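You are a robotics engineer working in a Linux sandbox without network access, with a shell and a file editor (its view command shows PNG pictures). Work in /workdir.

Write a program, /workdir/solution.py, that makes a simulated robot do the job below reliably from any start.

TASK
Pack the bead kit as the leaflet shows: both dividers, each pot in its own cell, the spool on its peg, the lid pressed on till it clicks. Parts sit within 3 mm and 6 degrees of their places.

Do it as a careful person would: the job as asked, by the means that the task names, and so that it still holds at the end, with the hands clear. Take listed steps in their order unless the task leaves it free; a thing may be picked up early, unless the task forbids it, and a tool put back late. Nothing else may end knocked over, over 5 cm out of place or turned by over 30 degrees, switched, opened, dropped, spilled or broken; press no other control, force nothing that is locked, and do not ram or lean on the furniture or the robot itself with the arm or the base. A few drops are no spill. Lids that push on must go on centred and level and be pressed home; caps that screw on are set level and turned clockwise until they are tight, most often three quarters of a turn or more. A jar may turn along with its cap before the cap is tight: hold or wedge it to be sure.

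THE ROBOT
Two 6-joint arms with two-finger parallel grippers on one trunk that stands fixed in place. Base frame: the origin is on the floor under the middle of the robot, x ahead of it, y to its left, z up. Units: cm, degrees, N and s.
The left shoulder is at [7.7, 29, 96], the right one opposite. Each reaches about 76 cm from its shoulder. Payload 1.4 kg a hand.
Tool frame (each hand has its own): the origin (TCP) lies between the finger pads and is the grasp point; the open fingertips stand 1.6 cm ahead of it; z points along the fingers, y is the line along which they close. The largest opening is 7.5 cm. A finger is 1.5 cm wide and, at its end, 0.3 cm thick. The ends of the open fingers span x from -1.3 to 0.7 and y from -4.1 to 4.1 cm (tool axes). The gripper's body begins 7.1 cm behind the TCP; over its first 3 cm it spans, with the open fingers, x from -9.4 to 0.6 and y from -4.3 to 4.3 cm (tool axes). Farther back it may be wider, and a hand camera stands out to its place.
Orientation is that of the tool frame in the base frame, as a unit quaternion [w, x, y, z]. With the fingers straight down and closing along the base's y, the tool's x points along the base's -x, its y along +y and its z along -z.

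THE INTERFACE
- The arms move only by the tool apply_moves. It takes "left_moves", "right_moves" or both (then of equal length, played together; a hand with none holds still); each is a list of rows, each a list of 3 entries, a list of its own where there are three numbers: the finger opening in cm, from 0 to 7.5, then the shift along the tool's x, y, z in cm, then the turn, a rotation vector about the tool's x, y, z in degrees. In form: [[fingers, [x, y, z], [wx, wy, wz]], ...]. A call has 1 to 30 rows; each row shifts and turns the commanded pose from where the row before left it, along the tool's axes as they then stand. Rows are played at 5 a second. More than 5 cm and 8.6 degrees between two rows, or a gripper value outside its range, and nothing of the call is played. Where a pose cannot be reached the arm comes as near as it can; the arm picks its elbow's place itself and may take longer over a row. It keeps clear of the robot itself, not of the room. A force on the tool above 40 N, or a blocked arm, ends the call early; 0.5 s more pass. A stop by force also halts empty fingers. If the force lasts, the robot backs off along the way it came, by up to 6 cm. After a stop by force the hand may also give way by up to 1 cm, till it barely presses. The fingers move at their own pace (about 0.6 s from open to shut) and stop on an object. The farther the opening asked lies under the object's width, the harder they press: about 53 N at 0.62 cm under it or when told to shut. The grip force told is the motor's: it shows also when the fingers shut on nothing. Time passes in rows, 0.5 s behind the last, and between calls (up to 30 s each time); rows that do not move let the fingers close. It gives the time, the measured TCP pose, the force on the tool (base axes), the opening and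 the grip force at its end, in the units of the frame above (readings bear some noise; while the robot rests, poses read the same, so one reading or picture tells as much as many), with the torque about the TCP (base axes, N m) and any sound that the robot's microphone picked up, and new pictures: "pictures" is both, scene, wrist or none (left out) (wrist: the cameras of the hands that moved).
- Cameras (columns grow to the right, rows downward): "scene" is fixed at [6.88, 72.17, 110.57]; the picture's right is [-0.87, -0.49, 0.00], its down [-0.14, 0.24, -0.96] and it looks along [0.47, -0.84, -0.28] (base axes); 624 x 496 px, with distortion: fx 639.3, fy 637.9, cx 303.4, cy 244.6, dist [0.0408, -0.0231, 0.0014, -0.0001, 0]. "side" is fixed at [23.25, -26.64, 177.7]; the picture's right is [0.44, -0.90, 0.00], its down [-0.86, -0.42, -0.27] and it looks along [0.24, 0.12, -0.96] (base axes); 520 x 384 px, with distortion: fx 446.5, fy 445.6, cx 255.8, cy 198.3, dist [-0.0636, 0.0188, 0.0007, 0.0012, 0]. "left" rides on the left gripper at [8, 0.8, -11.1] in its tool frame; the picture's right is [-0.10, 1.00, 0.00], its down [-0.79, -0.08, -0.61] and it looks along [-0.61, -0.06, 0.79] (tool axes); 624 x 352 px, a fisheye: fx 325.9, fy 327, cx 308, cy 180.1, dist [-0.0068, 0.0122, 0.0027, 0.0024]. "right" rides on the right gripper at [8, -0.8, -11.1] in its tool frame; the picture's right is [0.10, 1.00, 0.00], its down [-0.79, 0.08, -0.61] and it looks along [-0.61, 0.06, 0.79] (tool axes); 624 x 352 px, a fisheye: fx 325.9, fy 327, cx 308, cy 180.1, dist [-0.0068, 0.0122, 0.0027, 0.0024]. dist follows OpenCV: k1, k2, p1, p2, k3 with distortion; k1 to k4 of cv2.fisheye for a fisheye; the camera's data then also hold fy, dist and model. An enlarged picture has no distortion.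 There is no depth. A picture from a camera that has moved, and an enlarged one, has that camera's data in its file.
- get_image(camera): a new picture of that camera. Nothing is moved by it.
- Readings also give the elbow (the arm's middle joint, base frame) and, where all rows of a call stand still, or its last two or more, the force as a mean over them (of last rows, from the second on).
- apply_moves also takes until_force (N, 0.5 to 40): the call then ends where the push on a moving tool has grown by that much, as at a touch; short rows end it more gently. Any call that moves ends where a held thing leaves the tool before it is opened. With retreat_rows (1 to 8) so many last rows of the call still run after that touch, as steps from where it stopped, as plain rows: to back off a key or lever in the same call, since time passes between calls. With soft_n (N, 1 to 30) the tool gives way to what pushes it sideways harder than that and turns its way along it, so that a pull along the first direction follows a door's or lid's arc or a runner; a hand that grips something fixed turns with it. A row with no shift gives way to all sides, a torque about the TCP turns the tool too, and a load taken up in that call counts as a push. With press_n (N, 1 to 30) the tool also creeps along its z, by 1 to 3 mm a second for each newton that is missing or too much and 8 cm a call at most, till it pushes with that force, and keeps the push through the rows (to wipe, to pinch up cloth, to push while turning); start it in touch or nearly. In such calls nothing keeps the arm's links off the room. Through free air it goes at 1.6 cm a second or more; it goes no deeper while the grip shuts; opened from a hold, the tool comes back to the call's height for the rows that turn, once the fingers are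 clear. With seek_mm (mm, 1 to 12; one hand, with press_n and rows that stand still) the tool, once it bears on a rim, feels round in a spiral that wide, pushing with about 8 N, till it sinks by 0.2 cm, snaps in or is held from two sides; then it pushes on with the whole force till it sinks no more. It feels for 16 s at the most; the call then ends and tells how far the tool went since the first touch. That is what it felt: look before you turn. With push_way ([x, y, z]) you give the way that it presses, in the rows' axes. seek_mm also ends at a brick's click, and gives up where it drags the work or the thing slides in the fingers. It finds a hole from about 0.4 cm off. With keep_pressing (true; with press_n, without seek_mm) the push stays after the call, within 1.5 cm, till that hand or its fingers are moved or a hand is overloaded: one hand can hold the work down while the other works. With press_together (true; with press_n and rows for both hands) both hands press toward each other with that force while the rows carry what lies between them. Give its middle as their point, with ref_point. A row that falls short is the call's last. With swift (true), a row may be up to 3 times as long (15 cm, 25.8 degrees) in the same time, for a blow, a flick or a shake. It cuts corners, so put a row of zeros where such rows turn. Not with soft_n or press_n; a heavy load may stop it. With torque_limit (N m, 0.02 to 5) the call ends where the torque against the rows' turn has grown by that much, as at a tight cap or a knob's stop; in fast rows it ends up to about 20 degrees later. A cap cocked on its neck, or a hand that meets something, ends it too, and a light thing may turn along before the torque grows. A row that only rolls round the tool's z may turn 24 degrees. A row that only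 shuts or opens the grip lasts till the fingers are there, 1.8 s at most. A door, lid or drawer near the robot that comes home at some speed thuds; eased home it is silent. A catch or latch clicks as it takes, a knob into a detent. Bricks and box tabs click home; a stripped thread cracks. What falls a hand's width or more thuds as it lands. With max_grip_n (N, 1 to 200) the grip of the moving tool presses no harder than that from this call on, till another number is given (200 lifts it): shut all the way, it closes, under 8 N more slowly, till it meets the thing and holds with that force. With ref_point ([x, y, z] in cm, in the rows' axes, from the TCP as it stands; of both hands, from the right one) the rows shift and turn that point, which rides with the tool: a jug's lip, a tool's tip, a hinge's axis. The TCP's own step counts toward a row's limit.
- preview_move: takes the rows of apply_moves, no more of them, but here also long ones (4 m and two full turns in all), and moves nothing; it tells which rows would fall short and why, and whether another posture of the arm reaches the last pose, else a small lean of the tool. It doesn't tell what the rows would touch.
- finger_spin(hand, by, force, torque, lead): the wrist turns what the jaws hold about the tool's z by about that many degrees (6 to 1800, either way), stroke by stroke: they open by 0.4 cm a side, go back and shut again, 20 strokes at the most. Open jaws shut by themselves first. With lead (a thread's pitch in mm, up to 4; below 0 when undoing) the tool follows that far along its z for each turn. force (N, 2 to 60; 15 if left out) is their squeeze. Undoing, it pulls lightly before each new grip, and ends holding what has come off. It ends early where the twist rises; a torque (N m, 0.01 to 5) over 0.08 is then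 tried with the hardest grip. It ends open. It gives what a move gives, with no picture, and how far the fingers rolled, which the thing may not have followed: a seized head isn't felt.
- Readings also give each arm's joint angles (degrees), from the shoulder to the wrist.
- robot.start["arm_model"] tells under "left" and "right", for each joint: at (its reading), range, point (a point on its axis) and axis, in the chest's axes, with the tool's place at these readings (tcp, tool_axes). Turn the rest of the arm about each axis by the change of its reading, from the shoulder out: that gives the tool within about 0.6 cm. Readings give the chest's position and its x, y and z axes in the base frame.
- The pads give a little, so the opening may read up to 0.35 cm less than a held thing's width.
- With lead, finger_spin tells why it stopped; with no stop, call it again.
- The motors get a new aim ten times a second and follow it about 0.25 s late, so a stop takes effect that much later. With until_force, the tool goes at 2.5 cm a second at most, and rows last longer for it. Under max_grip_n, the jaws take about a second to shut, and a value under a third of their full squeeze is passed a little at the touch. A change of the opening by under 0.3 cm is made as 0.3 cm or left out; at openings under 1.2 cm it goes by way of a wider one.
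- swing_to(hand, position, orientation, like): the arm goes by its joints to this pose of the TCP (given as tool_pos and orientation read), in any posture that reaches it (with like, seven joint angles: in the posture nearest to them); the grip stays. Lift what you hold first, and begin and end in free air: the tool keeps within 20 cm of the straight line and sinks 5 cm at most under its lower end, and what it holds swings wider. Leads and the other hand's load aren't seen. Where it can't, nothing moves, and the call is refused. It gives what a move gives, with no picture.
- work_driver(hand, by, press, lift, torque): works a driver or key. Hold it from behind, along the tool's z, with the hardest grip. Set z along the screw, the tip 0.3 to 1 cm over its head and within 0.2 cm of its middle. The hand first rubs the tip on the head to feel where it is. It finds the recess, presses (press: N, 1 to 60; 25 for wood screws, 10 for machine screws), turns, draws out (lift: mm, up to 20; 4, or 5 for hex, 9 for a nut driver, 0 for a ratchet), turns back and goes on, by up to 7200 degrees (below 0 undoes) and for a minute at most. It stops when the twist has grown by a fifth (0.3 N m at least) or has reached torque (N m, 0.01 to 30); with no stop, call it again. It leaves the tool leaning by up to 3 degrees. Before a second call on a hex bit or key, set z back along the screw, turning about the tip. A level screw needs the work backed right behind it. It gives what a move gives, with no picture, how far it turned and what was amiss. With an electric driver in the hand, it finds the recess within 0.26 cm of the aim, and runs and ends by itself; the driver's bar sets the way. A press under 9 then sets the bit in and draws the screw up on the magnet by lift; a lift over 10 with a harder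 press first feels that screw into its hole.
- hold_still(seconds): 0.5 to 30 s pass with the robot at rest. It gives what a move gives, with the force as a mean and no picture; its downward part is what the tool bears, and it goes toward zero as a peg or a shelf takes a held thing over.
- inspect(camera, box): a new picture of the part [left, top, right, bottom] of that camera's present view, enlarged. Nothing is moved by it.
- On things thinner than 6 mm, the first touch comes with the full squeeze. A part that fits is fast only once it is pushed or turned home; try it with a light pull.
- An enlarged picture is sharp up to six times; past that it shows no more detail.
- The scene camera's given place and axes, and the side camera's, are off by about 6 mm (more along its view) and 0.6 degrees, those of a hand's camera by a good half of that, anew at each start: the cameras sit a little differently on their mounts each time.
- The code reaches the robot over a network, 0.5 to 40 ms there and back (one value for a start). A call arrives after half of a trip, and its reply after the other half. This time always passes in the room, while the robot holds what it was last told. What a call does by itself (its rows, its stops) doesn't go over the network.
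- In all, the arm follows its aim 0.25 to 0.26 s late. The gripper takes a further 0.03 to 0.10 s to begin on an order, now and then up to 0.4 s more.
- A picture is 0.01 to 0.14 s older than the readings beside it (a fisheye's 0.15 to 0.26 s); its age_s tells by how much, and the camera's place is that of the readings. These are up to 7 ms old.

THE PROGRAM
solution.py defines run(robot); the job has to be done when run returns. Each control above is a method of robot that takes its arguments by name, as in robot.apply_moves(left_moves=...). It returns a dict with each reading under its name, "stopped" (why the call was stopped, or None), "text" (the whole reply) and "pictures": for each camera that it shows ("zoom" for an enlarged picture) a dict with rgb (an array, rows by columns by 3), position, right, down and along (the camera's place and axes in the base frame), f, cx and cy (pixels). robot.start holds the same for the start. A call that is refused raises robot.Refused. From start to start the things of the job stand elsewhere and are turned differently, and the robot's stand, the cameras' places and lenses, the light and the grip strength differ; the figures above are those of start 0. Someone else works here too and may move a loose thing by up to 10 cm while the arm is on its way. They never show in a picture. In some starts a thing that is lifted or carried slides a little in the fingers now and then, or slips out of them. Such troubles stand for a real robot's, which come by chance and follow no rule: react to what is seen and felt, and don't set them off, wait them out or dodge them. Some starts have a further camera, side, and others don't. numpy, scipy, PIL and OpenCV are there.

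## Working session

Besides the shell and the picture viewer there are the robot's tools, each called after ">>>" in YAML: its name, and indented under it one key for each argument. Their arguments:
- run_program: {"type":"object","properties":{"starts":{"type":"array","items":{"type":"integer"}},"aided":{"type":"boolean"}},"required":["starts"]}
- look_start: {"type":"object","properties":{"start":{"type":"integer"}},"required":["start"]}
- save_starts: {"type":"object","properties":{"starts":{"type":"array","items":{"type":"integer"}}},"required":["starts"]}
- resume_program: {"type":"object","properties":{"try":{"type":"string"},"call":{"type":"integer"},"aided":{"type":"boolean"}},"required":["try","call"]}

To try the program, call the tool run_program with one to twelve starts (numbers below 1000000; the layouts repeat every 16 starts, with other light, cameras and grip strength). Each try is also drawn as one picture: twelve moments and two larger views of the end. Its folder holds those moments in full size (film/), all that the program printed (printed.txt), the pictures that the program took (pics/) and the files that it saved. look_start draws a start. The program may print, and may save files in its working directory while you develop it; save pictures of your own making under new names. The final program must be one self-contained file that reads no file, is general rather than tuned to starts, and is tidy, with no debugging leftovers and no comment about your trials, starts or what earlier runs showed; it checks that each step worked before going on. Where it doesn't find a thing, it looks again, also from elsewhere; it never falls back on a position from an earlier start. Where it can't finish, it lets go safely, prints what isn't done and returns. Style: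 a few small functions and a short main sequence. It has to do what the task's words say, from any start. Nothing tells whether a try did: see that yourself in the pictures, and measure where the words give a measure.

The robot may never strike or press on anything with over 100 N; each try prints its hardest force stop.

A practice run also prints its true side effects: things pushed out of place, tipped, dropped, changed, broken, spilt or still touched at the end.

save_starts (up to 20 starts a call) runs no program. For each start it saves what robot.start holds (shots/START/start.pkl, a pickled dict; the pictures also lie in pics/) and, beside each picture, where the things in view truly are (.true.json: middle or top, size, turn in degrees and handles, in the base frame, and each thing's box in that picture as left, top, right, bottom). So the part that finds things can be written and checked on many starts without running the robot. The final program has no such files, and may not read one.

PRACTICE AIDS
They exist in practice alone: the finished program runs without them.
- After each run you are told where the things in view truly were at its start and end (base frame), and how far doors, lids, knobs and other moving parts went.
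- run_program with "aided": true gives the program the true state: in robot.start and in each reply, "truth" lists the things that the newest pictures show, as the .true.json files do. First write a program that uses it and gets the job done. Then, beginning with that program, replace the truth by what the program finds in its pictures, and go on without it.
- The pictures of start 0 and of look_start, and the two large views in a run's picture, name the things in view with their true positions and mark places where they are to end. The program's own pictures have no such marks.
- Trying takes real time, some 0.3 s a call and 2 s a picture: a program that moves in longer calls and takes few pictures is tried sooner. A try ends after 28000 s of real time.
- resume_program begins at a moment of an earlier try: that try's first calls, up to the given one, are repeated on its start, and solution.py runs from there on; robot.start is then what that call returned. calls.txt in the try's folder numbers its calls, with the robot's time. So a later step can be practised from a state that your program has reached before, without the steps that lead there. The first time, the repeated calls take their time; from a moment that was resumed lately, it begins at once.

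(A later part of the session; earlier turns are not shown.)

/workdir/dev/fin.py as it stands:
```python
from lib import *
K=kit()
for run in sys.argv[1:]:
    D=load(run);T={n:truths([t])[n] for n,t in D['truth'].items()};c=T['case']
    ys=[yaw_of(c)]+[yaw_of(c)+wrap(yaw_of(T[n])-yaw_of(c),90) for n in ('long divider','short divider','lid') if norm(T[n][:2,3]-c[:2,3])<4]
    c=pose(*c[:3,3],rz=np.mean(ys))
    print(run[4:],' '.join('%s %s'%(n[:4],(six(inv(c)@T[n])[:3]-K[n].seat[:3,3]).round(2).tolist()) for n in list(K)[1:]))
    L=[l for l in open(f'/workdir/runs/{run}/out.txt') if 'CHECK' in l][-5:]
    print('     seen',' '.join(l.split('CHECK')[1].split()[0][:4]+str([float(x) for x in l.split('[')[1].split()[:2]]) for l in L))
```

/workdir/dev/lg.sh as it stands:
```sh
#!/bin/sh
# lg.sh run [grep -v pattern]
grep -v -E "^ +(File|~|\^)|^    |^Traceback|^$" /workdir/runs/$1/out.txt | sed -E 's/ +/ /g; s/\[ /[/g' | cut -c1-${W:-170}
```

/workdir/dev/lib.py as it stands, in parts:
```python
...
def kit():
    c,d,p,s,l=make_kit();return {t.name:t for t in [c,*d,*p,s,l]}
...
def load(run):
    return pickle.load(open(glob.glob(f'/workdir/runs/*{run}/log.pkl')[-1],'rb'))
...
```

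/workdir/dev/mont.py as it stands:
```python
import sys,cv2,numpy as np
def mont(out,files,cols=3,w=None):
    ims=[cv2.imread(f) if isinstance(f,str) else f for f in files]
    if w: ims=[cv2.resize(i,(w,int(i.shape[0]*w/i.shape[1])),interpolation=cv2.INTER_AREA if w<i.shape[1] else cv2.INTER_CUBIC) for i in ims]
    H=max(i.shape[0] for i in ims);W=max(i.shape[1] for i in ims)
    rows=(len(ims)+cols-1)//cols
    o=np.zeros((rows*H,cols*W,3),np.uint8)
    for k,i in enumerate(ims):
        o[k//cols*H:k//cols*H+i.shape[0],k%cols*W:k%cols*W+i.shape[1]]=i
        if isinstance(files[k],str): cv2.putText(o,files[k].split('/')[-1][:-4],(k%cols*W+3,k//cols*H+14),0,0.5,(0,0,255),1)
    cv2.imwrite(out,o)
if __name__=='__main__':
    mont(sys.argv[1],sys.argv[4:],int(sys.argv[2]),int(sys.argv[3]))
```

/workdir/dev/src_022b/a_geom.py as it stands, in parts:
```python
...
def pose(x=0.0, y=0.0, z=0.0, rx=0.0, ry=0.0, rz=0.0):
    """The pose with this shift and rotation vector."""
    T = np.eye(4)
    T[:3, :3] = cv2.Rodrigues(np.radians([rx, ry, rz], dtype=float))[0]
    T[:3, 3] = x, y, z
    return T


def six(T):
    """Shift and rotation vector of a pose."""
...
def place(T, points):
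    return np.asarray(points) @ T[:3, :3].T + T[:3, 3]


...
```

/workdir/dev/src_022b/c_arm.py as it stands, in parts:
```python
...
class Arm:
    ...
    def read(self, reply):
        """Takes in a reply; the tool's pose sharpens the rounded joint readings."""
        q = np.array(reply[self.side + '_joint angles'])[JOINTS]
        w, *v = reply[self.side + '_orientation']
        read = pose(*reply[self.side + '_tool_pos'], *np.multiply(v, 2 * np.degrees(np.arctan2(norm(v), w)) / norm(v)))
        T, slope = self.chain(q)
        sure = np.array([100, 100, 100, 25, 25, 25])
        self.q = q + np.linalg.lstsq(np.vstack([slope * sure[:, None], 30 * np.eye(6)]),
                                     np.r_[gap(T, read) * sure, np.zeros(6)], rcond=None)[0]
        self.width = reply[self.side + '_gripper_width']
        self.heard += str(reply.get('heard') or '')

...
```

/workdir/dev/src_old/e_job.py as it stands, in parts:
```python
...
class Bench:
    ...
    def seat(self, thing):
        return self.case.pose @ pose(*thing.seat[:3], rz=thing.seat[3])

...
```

View /workdir/dev/a.png

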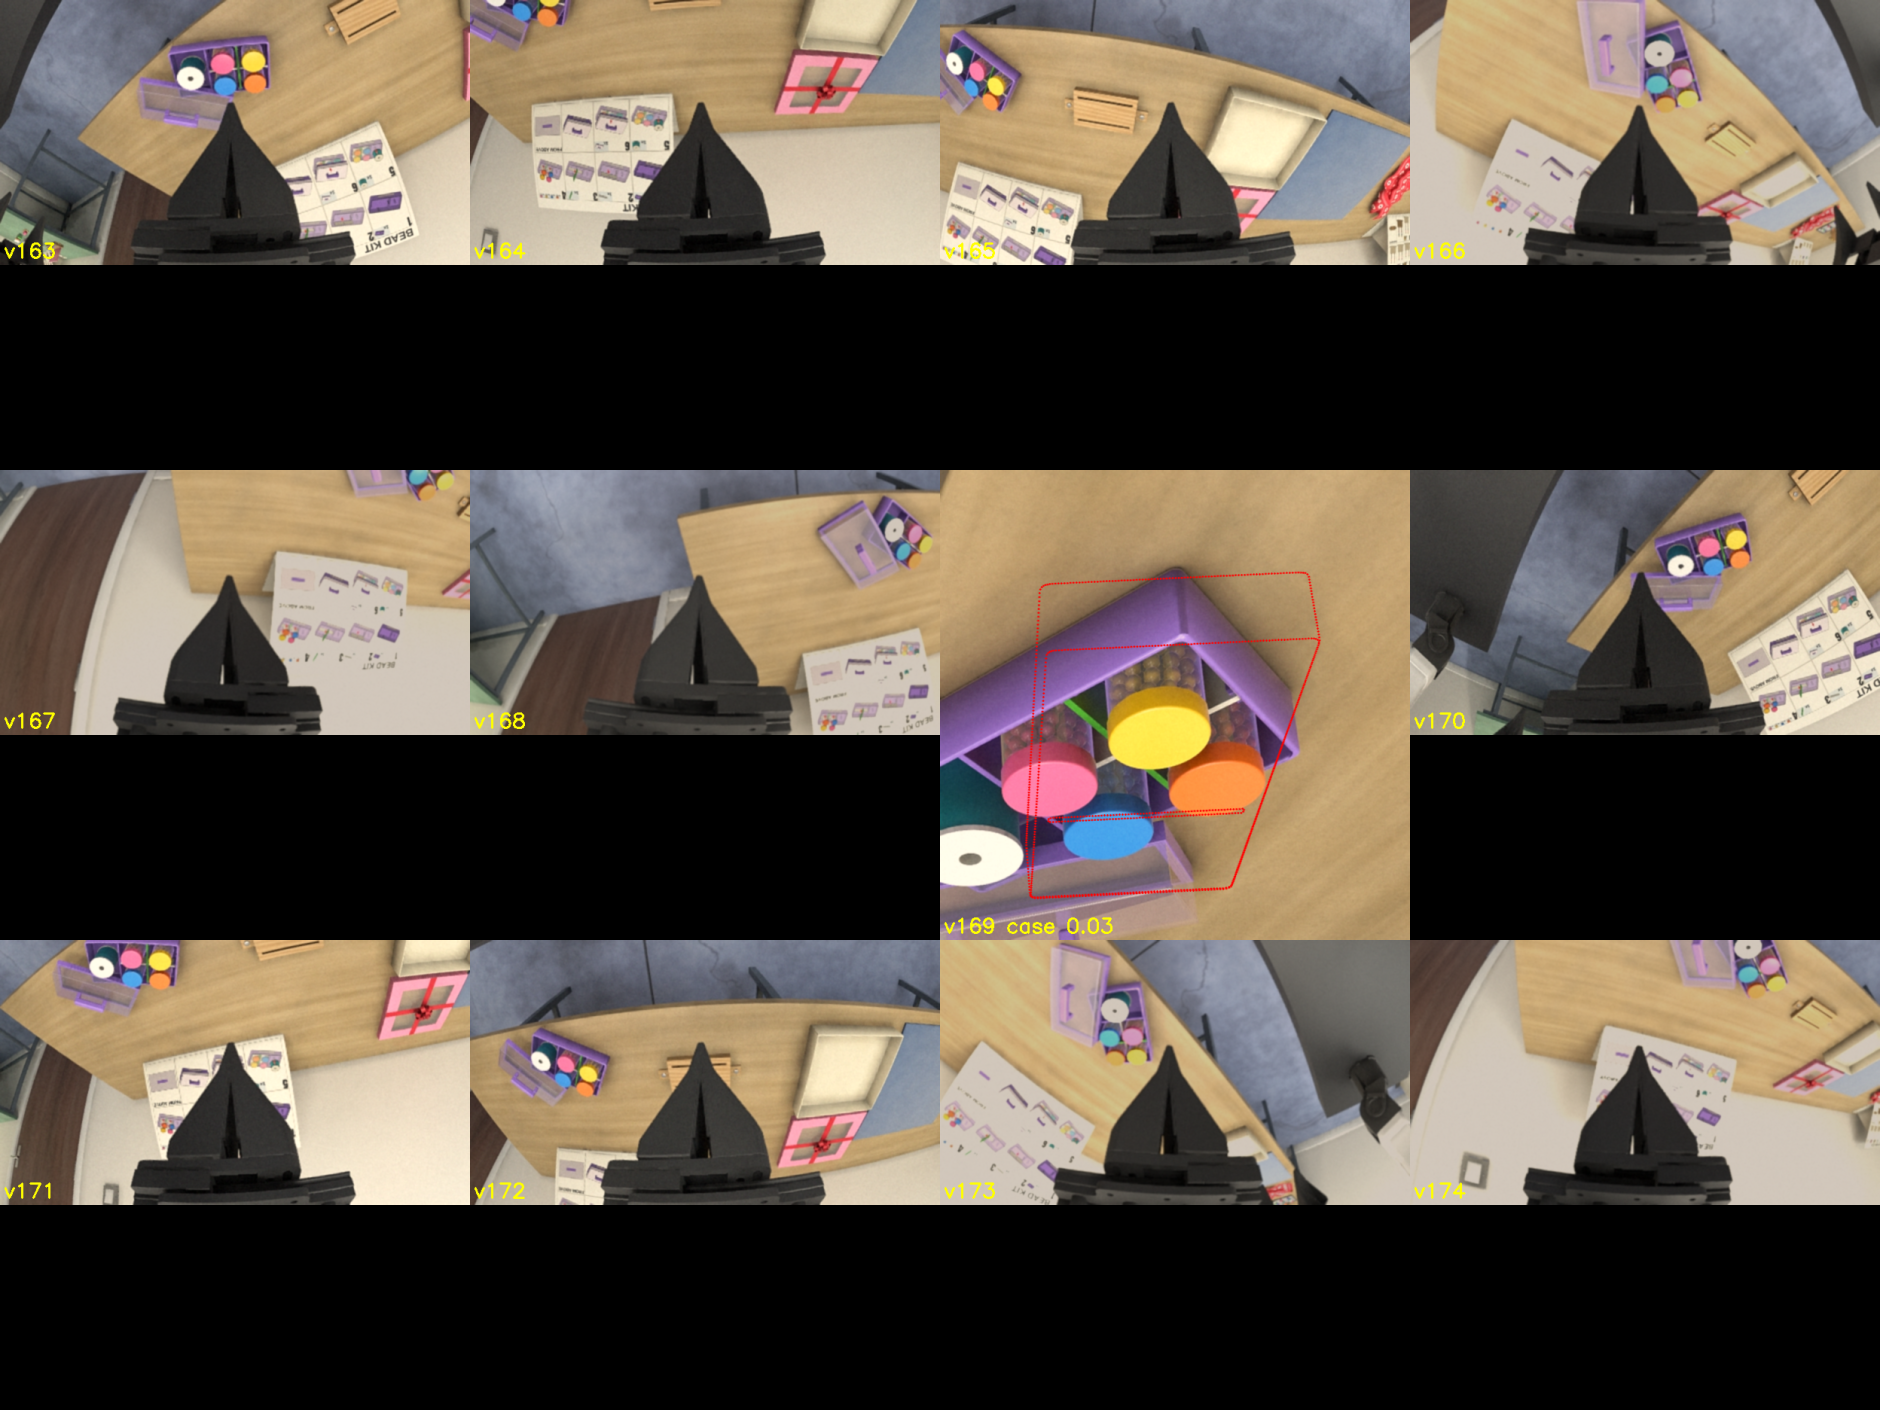

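```bash
cd /workdir/dev; python3 fin.py 022_start{34,36,42,43,45,46,49,54} 021_start{22,25,26,30,31,33} | cut -c1-260; ls /workdir/runs/022_start46; cat s4.py
```

```text
start34 long [0.08, -0.04, 0.0] shor [0.08, -0.04, 0.0] pink [-0.04, 0.01, 0.0] yell [-0.1, -0.1, 0.0] blue [-0.04, -0.07, 0.0] oran [0.0, 0.02, 0.0] spoo [-0.01, 0.05, 0.0] lid [0.0, 0.0, -0.0]
     seen pink[0.05, 0.05] yell[-0.08, -0.06] blue[0.08, 0.02] oran[0.07, 0.07] spoo[0.03, 0.03]
start36 long [-0.02, -0.07, 0.0] shor [-0.09, -0.01, 0.0] pink [0.06, -0.13, 0.0] yell [0.03, -0.2, 0.0] blue [-0.13, -0.03, 0.0] oran [-0.02, -0.09, 0.0] spoo [0.05, -0.07, 0.0] lid [0.0, 0.0, -0.0]
     seen pink[0.08, -0.14] yell[0.02, -0.16] oran[0.04, 0.05] spoo[-0.01, -0.01] blue[-0.06, 0.12]
start42 long [0.08, -0.03, 0.0] shor [-0.0, -0.08, 0.0] pink [0.09, -0.01, 0.0] yell [0.09, -0.18, 0.0] blue [-0.17, -0.05, 0.0] oran [0.01, 0.04, 0.0] spoo [-0.01, 0.03, 0.0] lid [-0.0, -0.0, -0.0]
     seen pink[0.12, 0.04] yell[0.18, -0.09] blue[-0.07, -0.01] oran[0.17, 0.07] spoo[0.03, -0.01]
start43 long [-0.03, 0.12, 0.0] shor [-0.09, 0.04, 0.0] pink [-0.06, 0.08, 0.0] yell [0.05, 0.12, 0.0] blue [0.05, -0.01, 0.0] oran [-0.06, 0.08, 0.0] spoo [-0.04, 0.04, 0.0] lid [0.0, -0.0, -0.0]
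     seen pink[-0.04, 0.04] yell[0.05, 0.08] blue[0.05, -0.04] oran[-0.04, 0.02] spoo[-0.1, 0.0]
start45 long [-0.03, 0.06, 0.0] shor [-0.03, 0.06, 0.0] pink [-0.12, -0.02, 0.0] yell [-0.04, 0.23, 0.0] blue [-0.03, -0.11, 0.0] oran [-0.15, 0.08, 0.0] spoo [-0.01, -0.04, 0.0] lid [-0.0, 0.0, -0.0]
     seen pink[-0.18, -0.05] blue[-0.03, -0.14] oran[-0.14, 0.01] spoo[-0.07, -0.05] yell[0.0, 0.21]
start46 long [0.05, 0.02, 0.0] shor [0.05, 0.02, 0.0] pink [-0.09, -0.12, 0.0] yell [0.02, -0.03, 0.0] blue [-0.24, 0.22, 0.0] oran [-0.06, 0.0, 0.0] spoo [-0.01, -0.04, 0.0] lid [0.0, -0.0, -0.0]
     seen pink[0.06, -0.15] yell[0.16, -0.11] blue[-0.12, 0.14] oran[-0.0, -0.08] spoo[-0.01, -0.07]
start49 long [-0.03, -0.05, 0.0] shor [-0.03, -0.05, 0.0] pink [0.03, 0.03, 0.0] yell [0.2, 0.01, 0.0] blue [-0.11, 0.02, 0.0] oran [-0.03, -0.21, 0.0] spoo [-0.01, 0.02, 0.0] lid [-0.0, 0.0, -0.0]
     seen pink[0.05, 0.05] yell[0.21, 0.08] blue[0.05, 0.03] oran[0.07, -0.13] spoo[0.07, 0.02]
start54 long [0.05, -0.05, 0.0] shor [0.05, -0.05, 0.0] pink [-0.12, 0.06, 0.0] yell [0.06, -0.15, 0.0] blue [0.05, -0.09, 0.0] oran [0.01, -0.25, 0.0] spoo [-0.02, -0.06, 0.0] lid [-0.0, -0.0, -0.0]
     seen pink[-0.07, 0.06] yell[0.1, -0.13] blue[0.11, -0.06] oran[0.07, -0.16] spoo[0.01, -0.04]
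start22 long [-0.08, 0.0, 0.0] shor [0.0, 0.05, 0.0] pink [-0.02, 0.01, 0.0] yell [-0.31, -0.11, 0.0] blue [-0.26, -0.01, 0.0] oran [-0.37, -0.02, 0.0] spoo [-0.01, 0.05, 0.0] lid [-0.0, 0.0, -0.0]
     seen yell[0.13, -0.1] blue[-0.16, -0.01] oran[-0.0, -0.08] spoo[0.03, 0.08] pink[0.08, -0.06]
start25 long [-0.06, -0.02, 0.0] shor [-0.06, -0.02, 0.0] pink [0.04, 0.07, 0.0] yell [-0.02, -0.04, 0.0] blue [0.0, 0.2, 0.0] oran [0.08, 0.07, 0.0] spoo [-0.09, -0.01, 0.0] lid [0.0, -0.0, -0.0]
     seen pink[-0.07, 0.0] yell[-0.11, -0.04] blue[-0.04, 0.16] oran[0.0, 0.04] spoo[0.04, 0.07]
start26 long [0.05, -0.0, 0.0] shor [0.05, -0.0, 0.0] pink [0.22, -0.07, 0.0] yell [-0.03, -0.06, 0.0] blue [0.05, -0.01, 0.0] oran [-0.06, -0.01, 0.0] spoo [0.04, -0.07, 0.0] lid [0.0, -0.0, -0.0]
     seen pink[0.16, -0.05] yell[-0.09, -0.02] blue[0.04, 0.01] oran[-0.03, 0.02] spoo[-0.06, -0.07]
start30 long [-0.0, 0.01, 0.0] shor [-0.0, 0.01, 0.0] pink [0.02, 0.0, 0.0] yell [0.02, -0.01, 0.0] blue [0.04, -0.06, 0.0] oran [-0.17, 0.03, 0.0] spoo [-6.37, 19.11, -0.4] lid [-32.8, 0.83, -2.3]
     seen oran[-0.16, 0.01] pink[0.05, 0.04] yell[-0.0, -0.03] blue[-0.0, -0.02] oran[-0.12, 0.03]
start31 long [-0.03, 0.01, 0.0] shor [-0.03, 0.01, 0.0] pink [0.05, -0.01, 0.0] yell [-0.04, -0.09, 0.0] blue [0.03, 0.02, 0.0] oran [0.08, -0.09, 0.0] spoo [0.02, 0.03, 0.0] lid [0.0, 0.0, -0.0]
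     seen pink[-0.03, 0.0] yell[-0.06, -0.07] blue[-0.08, 0.09] oran[-0.01, -0.06] spoo[-0.04, 0.04]
start33 long [-0.03, -0.0, 0.0] shor [-0.03, -0.0, 0.0] pink [0.14, 0.04, 0.0] yell [-0.05, 0.04, 0.0] blue [-0.01, 0.1, 0.0] oran [0.02, 0.03, 0.0] spoo [0.06, -0.14, 0.0] lid [0.0, 0.0, -0.0]
     seen pink[0.04, 0.08] yell[-0.18, 0.07] blue[-0.08, 0.06] oran[-0.11, -0.01] spoo[-0.07, -0.04]
calls.txt
film
film.png
log.pkl
out.txt
pics
printed.txt
solution.py
from lib import *
for r in sorted(glob.glob('/workdir/runs/*0[12][0-9]_start*/log.pkl')):
    if not any(k in r for k in sys.argv[1:]): continue
    D=pickle.load(open(r,'rb'))
    L=[f for f in D['fits'] if f['name']=='lid' and f['args'][0][0]==0.5]
    if not L: continue
    a=D['views'][L[0]['view']]['truth'];b=D['views'][L[-1]['view']]['truth']
    def rel(t,n):
        c=t['case'];return (pose(rz=-c['yaw'])[:2,:2]@(np.array(t[n]['centre'][:2])-c['centre'][:2]))
    c=a['case'];bearing=np.degrees(np.arctan2(c['centre'][1]+30,c['centre'][0]-6))
    print(r.split('/')[-2],'n',len(L),'r %.0f'%np.hypot(c['centre'][1]+30,c['centre'][0]-6),'rel yaw %.0f'%wrap(c['yaw']-bearing),'case',np.subtract(b['case']['centre'],c['centre'])[:2],b['case']['yaw']-c['yaw'],*[n[:3]+str(rel(b,n)-rel(a,n)) for n in('yellow pot','orange pot','pink pot','blue pot','spool')])
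```

```bash
cd /workdir; W=150 dev/lg.sh 022_start46 | awk '/SNAP pack pink/,/SNAP pack spool/' | grep -v "  case\| case left\| case right\|plan" | head -120
```

```text
 413 c229 v81 SNAP pack pink pot
 421 c232 v82 sight pink pot [46.86 -19.30 73.78 -0.04 -0.15 16.14] moved [-0.44 -0.40 0.05] score 0.84 support 0.87
 427 c235 v82 gripped 3.60 [0.43 0.04 -0.14 0.04 0.79 -0.10] q [15.67 35.89 103.71 18.57 90.94 -0.60]
 430 c237 v82 SNAP set_in 
 439 c243 v84 SEEN pink pot [-0.31 0.03 5.04 0.35 0.36 -14.79] change [-0.30 0.03 0.11 0.08 0.25 -0.00] support 0.61
 442 c244 v84 AIM [-2.12 0.13 -0.06] away [0.12 0.03 -2.25 0.20 -0.12 0.01] q [43.58 45.60 73.07 40.34 91.38 -0.11]
 444 c247 v86 SEEN pink pot [0.43 0.02 3.18 0.17 -0.52 -15.03] change [-0.04 0.04 -0.00 0.22 0.40 -0.00] support 0.62
 444 c247 v86 AIM [0.25 0.34 -0.16] away [-0.20 -0.37 -0.68 -0.51 0.20 0.03] q [43.46 46.72 75.11 36.09 91.28 -0.09]
 446 c250 v88 SEEN pink pot [-0.26 0.23 1.48 0.88 1.73 -15.04] change [0.04 0.02 -0.05 0.06 0.20 -0.00] support 0.59
 446 c250 v88 AIM [-2.13 0.37 -0.19] away [0.34 0.10 -1.48 0.79 -1.77 0.05] q [43.47 48.58 75.56 35.67 91.28 -0.10]
 449 c255 v90 SEEN pink pot [0.37 -0.17 0.56 -0.07 -0.38 -15.21] change [-0.03 0.00 0.00 -0.07 0.27 -0.00] support 0.70
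 449 c255 v90 AIM [0.30 -0.19 -0.15] away [-0.33 -0.23 -0.56 -0.25 0.30 0.21] q [43.54 48.48 78.49 30.50 91.96 -0.09]
 452 c259 v92 SEEN pink pot [0.14 -0.13 0.51 -0.06 0.17 -15.15] change [0.02 -0.04 -0.02 -0.11 0.09 0.00] support 0.71
 452 c259 v92 AIM [-0.17 -0.23 -0.07] away [-0.17 -0.05 -0.52 0.17 -0.06 0.15] q [43.55 48.47 78.41 30.94 91.88 -0.09]
 454 c262 v94 SEEN pink pot [0.02 -0.11 0.05 -0.03 0.79 -15.13] change [0.01 -0.01 -0.00 -0.03 0.04 -0.00] support 0.73
 469 c271 v96 CHECK pink pot [0.05 -0.19 0.03 -0.02 0.02 -0.00] 0.99
 469 c271 v96 SNAP pack yellow pot
 476 c274 v97 sight yellow pot [49.21 -33.43 73.73 -0.16 -0.05 0.99] moved [-0.89 -0.33 -0.00] score 0.85 support 1.00
 483 c277 v97 gripped 3.55 [0.22 0.05 -0.10 -0.00 0.26 -0.08] q [-3.77 38.20 99.67 21.01 89.61 -4.69]
 486 c279 v97 SNAP set_in 
 496 c285 v99 SEEN yellow pot [-0.73 0.24 4.80 -0.36 0.15 -15.17] change [-0.36 0.00 0.17 -0.13 0.00 -0.00] support 0.59
 500 c286 v99 AIM [-1.91 -0.07 -0.10] away [-0.05 -0.03 -2.72 -0.22 0.15 0.12] q [44.96 61.21 43.10 54.50 91.59 1.36]
 504 c291 v101 SEEN yellow pot [0.14 0.11 2.92 -0.11 -0.08 -15.01] change [-0.01 0.00 0.00 -0.12 0.15 0.00] support 0.69
 504 c291 v101 AIM [-0.12 0.35 -0.13] away [0.02 -0.17 -0.42 0.01 0.14 0.01] q [45.05 62.15 46.52 50.08 91.63 1.40]
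 506 c294 v103 SEEN yellow pot [-0.19 0.22 1.61 0.04 1.16 -15.01] change [-0.01 0.02 0.01 -0.05 0.05 -0.00] support 0.63
 506 c294 v103 AIM [-1.90 0.41 -0.16] away [0.28 0.04 -1.61 0.87 -0.76 0.01] q [45.06 63.59 46.58 49.95 91.62 1.40]
 508 c297 v105 SEEN yellow pot [0.05 0.19 0.19 0.11 0.23 -14.78] change [-0.03 0.01 -0.01 0.12 0.34 -0.00] support 0.64
 508 c297 v105 AIM [-0.17 0.55 0.03] away [0.14 -0.14 -0.19 0.11 -0.23 -0.22] q [44.87 63.18 50.80 44.68 91.44 1.21]
 510 c301 v107 SEEN yellow pot [0.19 -0.09 0.35 -0.40 0.15 -15.02] change [-0.01 -0.00 0.00 0.09 0.25 0.00] support 0.68
 510 c301 v107 AIM [0.13 -0.10 0.01] away [-0.18 -0.12 -0.35 0.36 0.21 0.02] q [44.90 63.17 50.69 44.50 92.04 1.20]
 512 c304 v109 SEEN yellow pot [0.12 -0.06 0.04 -0.20 0.68 -15.04] change [-0.03 0.01 0.00 0.13 0.31 0.00] support 0.69
 528 c313 v111 CHECK pink pot [0.04 -0.19 0.03 -0.02 0.02 -0.00] 0.95
 528 c313 v111 CHECK yellow pot [0.17 -0.11 0.02 -0.03 0.02 0.00] 0.95
 528 c313 v111 SNAP pack blue pot
 538 c317 v112 sight blue pot [67.49 -31.43 73.45 -0.23 -0.05 -0.25] moved [-0.61 -0.73 -0.28] score 0.77 support 0.91
 547 c320 v112 gripped 3.58 [0.27 -0.03 0.12 0.07 0.12 0.06] q [-0.35 56.51 79.59 -7.17 90.48 -0.11]
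 563 c328 v112 set down [-0.13 -0.24 -0.06 -0.90 0.90 -0.61]
 575 c336 v113 sight blue pot [39.99 -11.10 73.86 0.03 -0.13 30.26] moved [0.30 -0.42 0.09] score 0.82 support 0.84
 582 c339 v113 gripped 3.58 [0.15 -0.03 -0.08 0.03 0.11 -0.01] q [30.27 30.12 113.58 15.16 91.09 -0.22]
 584 c341 v113 SNAP set_in 
 593 c346 v115 SEEN blue pot [-0.21 0.15 5.10 0.16 0.02 -45.29] change [-0.24 0.03 0.13 0.10 -0.06 -0.00] support 0.57
 596 c347 v115 AIM [-1.85 -0.20 0.03] away [-0.12 0.01 -2.54 -0.12 0.29 0.03] q [39.24 50.10 64.30 46.20 99.93 24.09]
 598 c350 v117 SEEN blue pot [0.34 -0.30 3.39 -0.11 -0.73 -44.98] change [0.01 -0.02 -0.00 -0.14 -0.04 0.00] support 0.54
 598 c350 v117 AIM [0.16 -0.39 0.15] away [-0.43 -0.14 -0.89 -0.33 0.64 -0.02] q [39.26 51.47 65.82 42.89 99.82 24.09]
 600 c353 v119 SEEN blue pot [-0.51 0.04 1.07 -0.17 1.73 -44.95] change [0.01 0.02 -0.02 -0.02 -0.00 -0.00] support 0.52
 600 c353 v119 AIM [-2.02 -0.36 0.16] away [0.30 0.42 -1.07 1.12 -1.27 -0.04] q [39.25 53.64 66.80 42.08 99.79 24.08]
 607 c361 v121 SEEN blue pot [0.34 -0.31 0.59 -0.19 -0.85 -44.91] change [0.03 -0.08 -0.03 -0.24 -0.00 -0.00] support 0.59
 607 c361 v121 AIM [0.36 -0.39 0.23] away [-0.44 -0.13 -0.59 -0.33 0.77 -0.09] q [39.24 53.21 69.02 37.77 99.69 24.07]
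 614 c369 v123 SEEN blue pot [0.43 -0.17 0.74 -0.00 -0.79 -44.82] change [-0.02 0.02 0.03 -0.11 -0.06 0.00] support 0.57
 614 c369 v123 AIM [0.28 0.02 0.18] away [-0.37 -0.28 -0.74 -0.45 0.62 -0.18] q [39.25 53.21 68.78 38.11 99.40 24.12]
 617 c373 v125 SEEN blue pot [0.39 -0.09 0.83 -0.12 -0.63 -44.82] change [-0.05 0.01 0.03 -0.17 0.00 0.00] support 0.55
 617 c373 v125 AIM [0.05 0.19 0.13] away [-0.28 -0.29 -0.83 -0.27 0.57 -0.18] q [39.25 53.21 68.63 38.49 99.38 24.14]
 619 c376 v127 SEEN blue pot [0.05 -0.06 0.11 -0.20 0.27 -44.85] change [0.09 -0.06 -0.07 -0.00 -0.03 0.00] support 0.43
 635 c385 v129 CHECK pink pot [0.05 -0.19 0.03 -0.02 0.01 -0.00] 0.90
 635 c385 v129 CHECK yellow pot [0.16 -0.12 0.02 -0.03 0.02 -0.00] 0.94
 635 c385 v129 CHECK blue pot [-0.13 0.15 0.03 0.01 0.02 0.00] 0.85
 635 c385 v129 SNAP pack orange pot
 646 c389 v130 sight orange pot [51.60 -11.81 73.64 -0.01 -0.09 28.93] moved [-0.10 -0.31 -0.09] score 0.84 support 1.00
 653 c392 v130 gripped 3.57 [0.40 0.03 -0.01 -0.02 0.66 0.12] q [22.70 48.70 80.15 29.67 88.94 -6.20]
 666 c400 v130 set down [-0.14 -0.02 -0.05 -0.11 0.24 0.00]
 689 c410 v131 sight orange pot [39.91 -12.44 73.88 -0.09 -0.18 -44.76] moved [0.25 -0.47 0.11] score 0.84 support 0.99
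 696 c413 v131 gripped 3.57 [0.22 0.06 0.25 -0.04 0.44 0.11] q [51.68 61.38 55.10 44.21 92.21 6.09]
 699 c415 v131 SNAP set_in 
 706 c420 v133 SEEN orange pot [-0.37 0.23 4.89 0.01 0.75 -60.22] change [-0.06 -0.01 0.04 -0.10 0.48 0.00] support 0.81
 710 c421 v133 AIM [-1.90 0.29 -0.07] away [0.05 0.10 -2.46 0.00 -0.01 0.02] q [30.78 47.95 67.72 47.49 99.90 27.10]
 711 c424 v135 SEEN orange pot [-0.14 -0.28 2.91 -0.32 -0.56 -60.05] change [-0.00 -0.01 -0.02 0.32 -0.03 -0.00] support 0.77
 711 c424 v135 AIM [0.22 0.37 -0.06] away [-0.17 0.26 -0.41 0.02 0.62 0.06] q [30.62 48.97 71.01 42.58 99.79 27.12]
 713 c427 v137 SEEN orange pot [-0.09 0.27 1.63 1.25 0.53 -60.31] change [-0.00 0.02 0.01 -0.06 0.28 0.00] support 0.89
 713 c427 v137 AIM [-2.02 0.27 0.25] away [0.28 -0.06 -1.63 -0.80 -1.02 0.31] q [30.61 50.46 71.02 42.58 99.82 27.11]
 717 c432 v139 SEEN orange pot [0.02 -0.16 0.45 -0.64 0.16 -60.06] change [0.02 -0.00 -0.02 -0.17 0.19 0.00] support 0.92
 717 c432 v139 AIM [-0.08 -0.02 0.07] away [-0.15 0.06 -0.45 0.61 0.16 0.06] q [30.30 50.37 74.18 37.67 99.42 27.22]
 719 c435 v141 SEEN orange pot [0.00 -0.10 0.01 -0.29 0.50 -60.07] change [-0.02 -0.02 0.00 -0.04 0.12 -0.00] support 0.89
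 734 c444 v143 CHECK pink pot [0.05 -0.15 0.03 -0.02 0.02 0.00] 0.90
 734 c444 v143 CHECK yellow pot [0.17 -0.11 0.02 -0.03 0.03 -0.00] 0.90
 734 c444 v143 CHECK blue pot [-0.12 0.14 0.03 0.02 0.01 -0.00] 0.82
 734 c444 v143 CHECK orange pot [-0.01 -0.09 0.02 -0.00 0.04 0.00] 0.92
 734 c444 v143 SNAP pack spool
```

```bash
cd /workdir/dev; cat > p8.py <<'E'
from lib import *
K=kit();rows=[]
for r in sorted(glob.glob('/workdir/runs/02[0-9]_start*/log.pkl')):
    if not any(k in r for k in sys.argv[1:]): continue
    D=pickle.load(open(r,'rb'));last=None;cf={}
    for f in D['fits']:
        if f['name']=='case' and f['support']>=cf.get(f['view'],f)['support']: cf[f['view']]=f
    for f in D['fits']:
        if 'pot' not in f['name'] or len(f['views'])<2 or f['view']!=f['views'][1]: continue
        C=f['camera']@inv(cf[f['view']]['camera'])@cf[f['view']]['T'];t=D['views'][f['view']]['truth']
        if f['args'][0][2]!=.05: last=(f,C,t);continue
        if last and last[0]['name']==f['name']:
            g,C0,t0=last;last=None;n=f['name']
            a=inv(C0)@g['T'];b=inv(C)@f['T'];c0=D['views'][g['view']]['call']
            P=[p for p in D['plays'] if p['call']>c0][:4];side=P[0]['side']
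            poses=[D['calls'][p['call']-1][2] for p in [[p for p in D['plays'] if p['call']<=c0][-1]]+P];xyz=np.array([p[side+'_tool_pos'] for p in poses])
            base=np.array([6,30 if side=='left' else -30]);br=np.degrees(np.arctan2(*(xyz[0,:2]-base)[::-1]));R=pose(rz=-br)
            d=place(R,C[:3,:3]@(b[:3,3]-a[:3,3]));dt=place(R,np.subtract(t[n]['centre'],t0[n]['centre'])) if t else d
            e0=place(R,C[:3,:3]@(a[:3,3]-K[n].seat[:3,3]));e1=e0+d
            print(r.split('/')[-2][4:],n[:4],side[0],'before',e0,'after',e1[:2],'%.2f'%norm(e1[:2]),'d',d[:2],'true d',dt,'tilt',place(R,six(g['T'])[3:]*0+np.degrees(g['T'][:3,2]))[:2],'arm',place(R,xyz[1]-xyz[0]),place(R,xyz[2]-xyz[1])[:2],place(R,xyz[3]-xyz[2])[:2])
            rows.append(np.r_[e0,e1[:2],d[:2],dt[:2]])
rows=np.array(rows);print(rows.mean(0),rows.std(0))
E
python3 p8.py 021 022 | sed -E 's/ +/ /g; s/\[ /[/g' | cut -c1-200
```

```text
start22 pink l before [0.08 -0.03 -0.02] after [0.10 -0.00] 0.10 d [0.02 0.03] true d [0.00 0.00 0.00] tilt [0.26 0.60] arm [0.02 0.01 0.02] [-0.01 -0.04] [-0.10 0.04]
start22 yell r before [0.01 -0.04 0.00] after [0.10 -0.03] 0.10 d [0.09 0.01] true d [0.00 0.00 0.00] tilt [0.38 -0.02] arm [0.02 -0.04 0.05] [0.00 0.00] [-0.03 0.01]
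start22 blue r before [-0.00 -0.04 0.06] after [0.16 -0.03] 0.16 d [0.16 0.01] true d [0.14 -0.15 0.00] tilt [0.48 -0.12] arm [0.18 -0.03 0.12] [-0.01 0.00] [-0.18 0.02]
start22 pink l before [-0.01 -0.00 -0.00] after [-0.01 -0.06] 0.06 d [-0.01 -0.06] true d [0.00 0.00 0.00] tilt [0.24 -0.14] arm [-0.06 -0.12 0.02] [0.07 0.07] [0.07 0.05]
start22 oran r before [0.13 -0.02 0.02] after [0.24 0.02] 0.24 d [0.11 0.03] true d [0.00 0.00 0.00] tilt [0.04 -0.01] arm [0.11 -0.03 0.08] [-0.03 0.09] [0.03 -0.06]
start22 oran l before [-0.04 0.09 -0.01] after [-0.09 0.08] 0.13 d [-0.06 -0.00] true d [0.00 0.00 0.00] tilt [-0.26 -0.65] arm [0.02 0.05 0.03] [0.14 -0.08] [-0.02 -0.03]
start22 pink l before [0.02 0.04 0.01] after [0.08 -0.05] 0.09 d [0.06 -0.08] true d [0.00 0.00 0.00] tilt [0.39 0.00] arm [-0.05 -0.01 0.12] [0.18 -0.01] [-0.10 0.02]
start25 pink l before [0.03 0.07 0.05] after [0.01 0.07] 0.07 d [-0.01 -0.00] true d [-0.05 0.09 0.00] tilt [0.24 0.06] arm [-0.05 -0.03 0.07] [-0.06 0.01] [-0.00 0.08]
start25 yell r before [0.04 0.05 0.06] after [0.18 0.01] 0.18 d [0.14 -0.03] true d [0.00 0.00 -0.10] tilt [0.79 -0.07] arm [0.01 -0.00 0.05] [0.02 0.02] [-0.01 -0.04]
start25 blue l before [0.10 0.03 0.00] after [0.10 0.05] 0.11 d [-0.01 0.01] true d [0.00 0.00 0.00] tilt [0.14 0.46] arm [0.02 0.01 0.03] [0.00 0.01] [-0.01 0.00]
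start25 oran r before [0.02 -0.06 0.10] after [-0.02 -0.04] 0.04 d [-0.04 0.02] true d [0.00 0.00 0.00] tilt [-0.01 0.26] arm [0.01 -0.00 0.08] [0.01 -0.00] [-0.01 0.01]
start26 pink r before [-0.05 0.03 0.02] after [-0.14 0.03] 0.14 d [-0.09 -0.00] true d [-0.22 0.06 0.00] tilt [0.75 -0.12] arm [-0.11 -0.01 0.13] [-0.00 0.06] [-0.10 -0.05]
start26 yell r before [0.04 0.03 0.06] after [0.13 0.03] 0.13 d [0.09 -0.01] true d [-0.06 -0.08 0.00] tilt [1.64 0.27] arm [-0.08 -0.01 0.08] [0.05 -0.00] [0.07 -0.04]
start26 blue r before [0.01 -0.05 0.04] after [-0.06 -0.02] 0.06 d [-0.07 0.04] true d [0.00 0.00 0.00] tilt [-0.46 1.14] arm [-0.01 -0.04 0.10] [0.08 0.03] [0.15 -0.01]
start26 oran r before [0.09 -0.09 0.08] after [0.06 -0.03] 0.07 d [-0.03 0.06] true d [0.00 0.00 0.00] tilt [0.28 0.70] arm [-0.03 0.03 0.07] [0.04 -0.01] [0.12 -0.09]
start30 pink r before [0.05 0.04 0.01] after [0.49 0.09] 0.50 d [0.44 0.05] true d [0.34 0.11 0.00] tilt [0.26 0.25] arm [0.29 -0.01 0.39] [0.01 0.02] [0.05 -0.03]
start30 pink l before [0.06 -0.04 0.06] after [0.05 0.00] 0.05 d [-0.02 0.04] true d [0.00 0.00 -0.10] tilt [-0.21 0.23] arm [-0.01 0.04 0.05] [0.00 0.00] [-0.04 0.01]
start30 yell r before [0.08 0.05 0.01] after [0.08 0.05] 0.10 d [0.00 0.00] true d [-0.14 -0.02 0.00] tilt [0.34 -0.06] arm [-0.09 -0.01 0.11] [0.04 0.07] [-0.04 -0.04]
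start30 blue l before [-0.00 0.01 -0.04] after [-0.02 0.01] 0.02 d [-0.01 -0.01] true d [0.00 0.00 0.00] tilt [0.97 -0.36] arm [0.01 0.02 0.04] [0.09 -0.04] [0.08 0.06]
start30 oran r before [0.11 -0.01 0.07] after [0.15 0.00] 0.15 d [0.04 0.01] true d [0.07 0.07 0.00] tilt [-0.31 0.14] arm [0.02 0.01 0.09] [0.01 0.01] [-0.09 -0.01]
start31 pink l before [-0.07 0.05 0.02] after [-0.00 0.09] 0.09 d [0.07 0.04] true d [0.00 0.00 0.00] tilt [0.43 0.33] arm [0.02 -0.01 0.03] [0.00 -0.01] [-0.11 0.04]
start31 yell r before [0.07 0.02 0.01] after [0.11 0.11] 0.16 d [0.04 0.09] true d [0.00 0.00 0.00] tilt [0.33 0.78] arm [0.05 0.04 0.04] [-0.09 -0.04] [-0.09 -0.03]
start31 blue r before [0.09 -0.06 0.06] after [0.09 -0.08] 0.12 d [-0.00 -0.02] true d [0.14 -0.00 0.00] tilt [0.18 0.09] arm [0.07 -0.06 0.07] [-0.07 0.00] [0.02 0.11]
start31 oran l before [0.03 0.11 -0.02] after [-0.06 0.00] 0.06 d [-0.09 -0.11] true d [-0.14 0.02 0.00] tilt [-0.46 -1.12] arm [-0.05 -0.01 0.05] [0.07 0.00] [-0.04 -0.00]
start33 pink l before [0.07 -0.03 0.05] after [0.09 -0.02] 0.09 d [0.02 0.02] true d [0.00 0.00 0.00] tilt [-0.88 0.32] arm [0.04 0.02 0.04] [-0.01 -0.04] [-0.03 0.04]
start33 yell r before [0.12 -0.02 0.01] after [0.19 -0.04] 0.20 d [0.07 -0.01] true d [0.00 0.00 0.00] tilt [-0.23 0.14] arm [0.02 0.02 0.06] [0.07 -0.02] [-0.09 0.03]
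start33 blue r before [0.06 -0.07 0.02] after [0.08 -0.06] 0.10 d [0.02 0.01] true d [0.00 0.00 0.00] tilt [-0.41 0.20] arm [0.03 -0.09 0.05] [-0.01 0.04] [0.08 0.03]
start33 oran r before [0.11 -0.01 0.03] after [0.10 0.01] 0.10 d [-0.01 0.02] true d [0.00 0.00 0.00] tilt [-0.12 -0.02] arm [0.02 0.04 0.04] [-0.00 -0.04] [-0.01 -0.02]
start34 pink r before [-0.03 -0.00 0.06] after [0.05 0.05] 0.07 d [0.08 0.05] true d [0.00 0.00 0.00] tilt [-0.01 0.18] arm [0.09 0.02 0.08] [-0.03 -0.06] [-0.03 0.02]
start34 yell r before [0.10 -0.05 0.11] after [-0.07 -0.06] 0.09 d [-0.17 -0.01] true d [-0.14 0.01 -0.10] tilt [-0.06 0.23] arm [-0.16 -0.00 0.06] [0.08 -0.01] [0.10 -0.05]
start34 blue r before [0.10 0.01 0.07] after [0.09 0.01] 0.09 d [-0.01 0.00] true d [0.00 0.00 -0.10] tilt [0.01 -0.92] arm [0.03 -0.06 0.07] [-0.01 0.01] [-0.02 0.02]
start34 oran r before [-0.01 0.06 0.05] after [0.06 0.05] 0.08 d [0.07 -0.01] true d [0.07 -0.07 0.00] tilt [0.21 0.21] arm [0.11 0.01 0.19] [0.04 0.00] [-0.01 -0.04]
start36 pink r before [-0.12 -0.02 0.12] after [-0.03 -0.01] 0.03 d [0.09 0.01] true d [0.07 -0.07 -0.10] tilt [1.36 -0.28] arm [-0.01 0.13 0.12] [0.00 -0.07] [-0.13 -0.11]
start36 yell l before [-0.06 0.01 0.04] after [0.03 0.09] 0.09 d [0.09 0.07] true d [0.00 0.00 0.00] tilt [-0.01 -0.03] arm [0.05 0.05 0.08] [0.01 0.01] [-0.00 -0.08]
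start36 blue l before [0.03 0.10 0.13] after [0.20 0.12] 0.23 d [0.16 0.01] true d [0.07 0.07 -0.10] tilt [-1.22 0.53] arm [0.01 0.01 0.08] [0.00 0.03] [-0.07 0.04]
start36 oran r before [0.07 -0.03 0.08] after [-0.02 -0.05] 0.05 d [-0.09 -0.02] true d [0.00 0.00 0.00] tilt [0.74 0.27] arm [0.03 0.09 0.08] [-0.00 -0.04] [-0.03 -0.05]
start36 blue r before [0.04 -0.05 0.04] after [0.07 -0.12] 0.14 d [0.02 -0.07] true d [0.14 0.02 0.00] tilt [0.43 0.05] arm [0.16 0.03 0.15] [-0.05 -0.01] [-0.04 -0.08]
start42 pink r before [0.08 -0.01 0.07] after [0.10 0.08] 0.13 d [0.02 0.09] true d [0.00 0.00 0.00] tilt [0.21 0.50] arm [0.01 -0.07 0.10] [0.00 0.07] [-0.17 -0.04]
start42 yell r before [0.09 -0.01 0.07] after [0.21 -0.09] 0.23 d [0.12 -0.08] true d [0.14 -0.00 0.00] tilt [-0.14 -0.11] arm [0.13 -0.03 0.18] [-0.01 -0.02] [-0.03 -0.03]
start42 blue r before [0.03 -0.08 0.08] after [-0.06 -0.05] 0.07 d [-0.09 0.03] true d [-0.07 -0.08 -0.10] tilt [-0.52 0.36] arm [-0.02 -0.01 0.08] [0.01 0.02] [-0.19 -0.01]
start42 oran r before [0.09 0.09 0.04] after [0.16 0.08] 0.18 d [0.07 -0.01] true d [0.00 0.00 0.00] tilt [0.13 -0.14] arm [0.07 0.02 0.13] [-0.04 0.01] [-0.02 -0.02]
start43 pink l before [-0.01 0.01 -0.03] after [0.04 0.05] 0.06 d [0.05 0.04] true d [0.07 0.07 0.00] tilt [0.26 -0.03] arm [0.10 0.06 0.14] [-0.03 -0.07] [-0.09 0.02]
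start43 yell r before [-0.01 -0.01 0.05] after [-0.03 -0.04] 0.06 d [-0.02 -0.04] true d [-0.07 -0.08 0.00] tilt [0.11 0.12] arm [-0.05 0.00 0.06] [0.05 -0.02] [0.02 -0.04]
start43 blue l before [0.01 -0.06 0.03] after [-0.04 -0.05] 0.07 d [-0.05 0.01] true d [0.00 0.00 -0.10] tilt [0.31 0.63] arm [-0.02 -0.02 0.10] [-0.08 0.05] [0.15 0.06]
start43 oran r before [0.08 -0.03 0.04] after [-0.01 -0.10] 0.10 d [-0.09 -0.07] true d [0.00 0.00 0.00] tilt [0.16 0.59] arm [-0.03 -0.04 0.09] [0.11 0.03] [-0.05 0.05]
start45 pink r before [0.12 0.00 0.05] after [0.18 0.01] 0.18 d [0.06 0.01] true d [0.00 0.00 0.00] tilt [0.28 -0.25] arm [-0.02 0.04 0.11] [-0.00 -0.04] [-0.07 0.02]
start45 yell r before [0.07 0.03 0.03] after [-0.12 0.18] 0.22 d [-0.19 0.15] true d [-0.14 -0.01 0.00] tilt [-0.61 0.11] arm [-0.08 -0.02 0.06] [0.02 0.02] [-0.08 -0.02]
start45 blue l before [0.01 0.02 -0.11] after [-0.12 0.02] 0.12 d [-0.13 0.00] true d [0.00 0.00 0.00] tilt [-0.04 0.62] arm [-0.04 -0.02 0.08] [0.02 0.04] [-0.13 0.04]
start45 oran r before [0.08 -0.04 0.04] after [0.10 -0.08] 0.13 d [0.03 -0.04] true d [0.00 0.00 0.00] tilt [0.47 -0.04] arm [-0.03 -0.03 0.09] [0.00 0.03] [0.04 -0.06]
start45 yell l before [-0.02 0.00 0.03] after [0.21 0.05] 0.21 d [0.23 0.04] true d [0.14 0.02 0.00] tilt [0.73 -0.26] arm [0.16 0.05 0.29] [0.04 -0.09] [-0.12 0.05]
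start46 pink r before [0.05 -0.09 0.05] after [0.10 -0.17] 0.20 d [0.05 -0.08] true d [0.01 -0.14 0.00] tilt [0.63 0.52] arm [-0.06 0.00 0.12] [0.04 0.01] [0.06 -0.03]
start46 yell r before [0.13 -0.03 0.04] after [0.19 -0.07] 0.20 d [0.06 -0.03] true d [0.00 0.00 0.00] tilt [0.74 0.34] arm [0.01 0.00 0.05] [-0.00 0.03] [-0.18 -0.05]
start46 blue r before [0.07 -0.03 0.11] after [-0.18 0.09] 0.20 d [-0.24 0.13] true d [-0.22 0.05 -0.10] tilt [0.44 0.28] arm [-0.10 -0.01 0.07] [-0.01 -0.01] [0.04 0.05]
start46 oran l before [0.10 -0.00 0.01] after [0.09 -0.01] 0.09 d [-0.01 -0.01] true d [-0.09 -0.05 0.00] tilt [0.17 0.62] arm [-0.00 0.02 0.11] [0.11 -0.03] [-0.09 0.04]
start47 pink r before [0.13 0.02 0.07] after [0.18 0.07] 0.19 d [0.05 0.05] true d [0.00 0.00 0.00] tilt [-0.28 0.22] arm [0.06 0.02 0.07] [-0.01 -0.01] [-0.02 0.10]
start47 yell r before [-0.05 0.03 0.16] after [-0.01 -0.10] 0.10 d [0.04 -0.13] true d [-0.14 -0.00 0.00] tilt [1.38 0.09] arm [-0.02 0.02 0.03] [0.01 -0.01] [0.06 0.01]
start47 blue r before [0.05 -0.07 0.05] after [0.05 0.05] 0.07 d [0.00 0.11] true d [0.14 0.02 0.00] tilt [0.42 0.71] arm [0.06 -0.04 0.11] [-0.10 -0.01] [0.10 0.06]
start47 oran l before [0.09 -0.04 0.07] after [0.02 0.02] 0.03 d [-0.07 0.05] true d [-0.09 -0.05 0.00] tilt [-0.08 0.36] arm [-0.06 0.02 0.01] [0.01 -0.03] [-0.10 -0.03]
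start49 pink r before [0.05 0.02 0.05] after [0.04 0.05] 0.06 d [-0.02 0.03] true d [0.00 0.00 0.00] tilt [-0.21 -0.04] arm [-0.06 0.01 0.15] [0.04 0.00] [-0.04 -0.10]
start49 yell r before [0.00 0.07 0.02] after [0.19 0.10] 0.21 d [0.18 0.03] true d [0.22 -0.06 0.00] tilt [0.70 0.41] arm [0.17 0.17 0.18] [0.01 -0.10] [-0.05 -0.06]
start49 blue r before [0.11 -0.01 0.04] after [0.05 0.04] 0.07 d [-0.06 0.05] true d [0.00 0.00 0.00] tilt [0.06 0.19] arm [-0.02 0.06 0.05] [0.00 -0.03] [0.10 -0.01]
start49 oran r before [0.05 -0.09 0.00] after [0.10 -0.11] 0.15 d [0.04 -0.03] true d [0.00 0.00 0.00] tilt [0.46 -0.24] arm [0.01 0.09 0.02] [-0.02 -0.05] [-0.04 0.02]
start54 pink l before [0.02 -0.00 0.02] after [0.01 0.03] 0.03 d [-0.01 0.03] true d [-0.06 0.08 0.00] tilt [-0.35 0.09] arm [0.02 -0.10 0.06] [0.01 0.07] [-0.15 -0.09]
start54 yell r before [0.02 -0.07 0.05] after [0.23 -0.05] 0.23 d [0.21 0.01] true d [0.14 0.00 0.00] tilt [0.54 0.57] arm [0.08 0.10 0.19] [0.13 -0.03] [-0.15 -0.04]
start54 yell l before [0.13 0.00 0.06] after [0.12 0.05] 0.13 d [-0.01 0.04] true d [-0.05 0.09 0.00] tilt [-0.70 0.39] arm [-0.01 -0.03 0.07] [-0.01 -0.00] [-0.07 0.01]
start54 blue r before [0.14 -0.00 0.05] after [0.12 -0.07] 0.14 d [-0.02 -0.07] true d [0.08 -0.06 0.00] tilt [-0.30 -0.67] arm [0.12 0.03 0.13] [-0.06 -0.02] [-0.02 -0.05]
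start54 oran l before [0.07 -0.01 0.06] after [0.20 0.01] 0.20 d [0.13 0.01] true d [0.09 0.05 0.00] tilt [-0.08 0.50] arm [0.02 0.08 0.12] [0.02 -0.03] [0.09 -0.06]
[0.05 -0.00 0.04 0.07 0.00 0.02 0.01 0.01 -0.00] [0.06 0.05 0.04 0.11 0.07 0.10 0.05 0.09 0.05]
```

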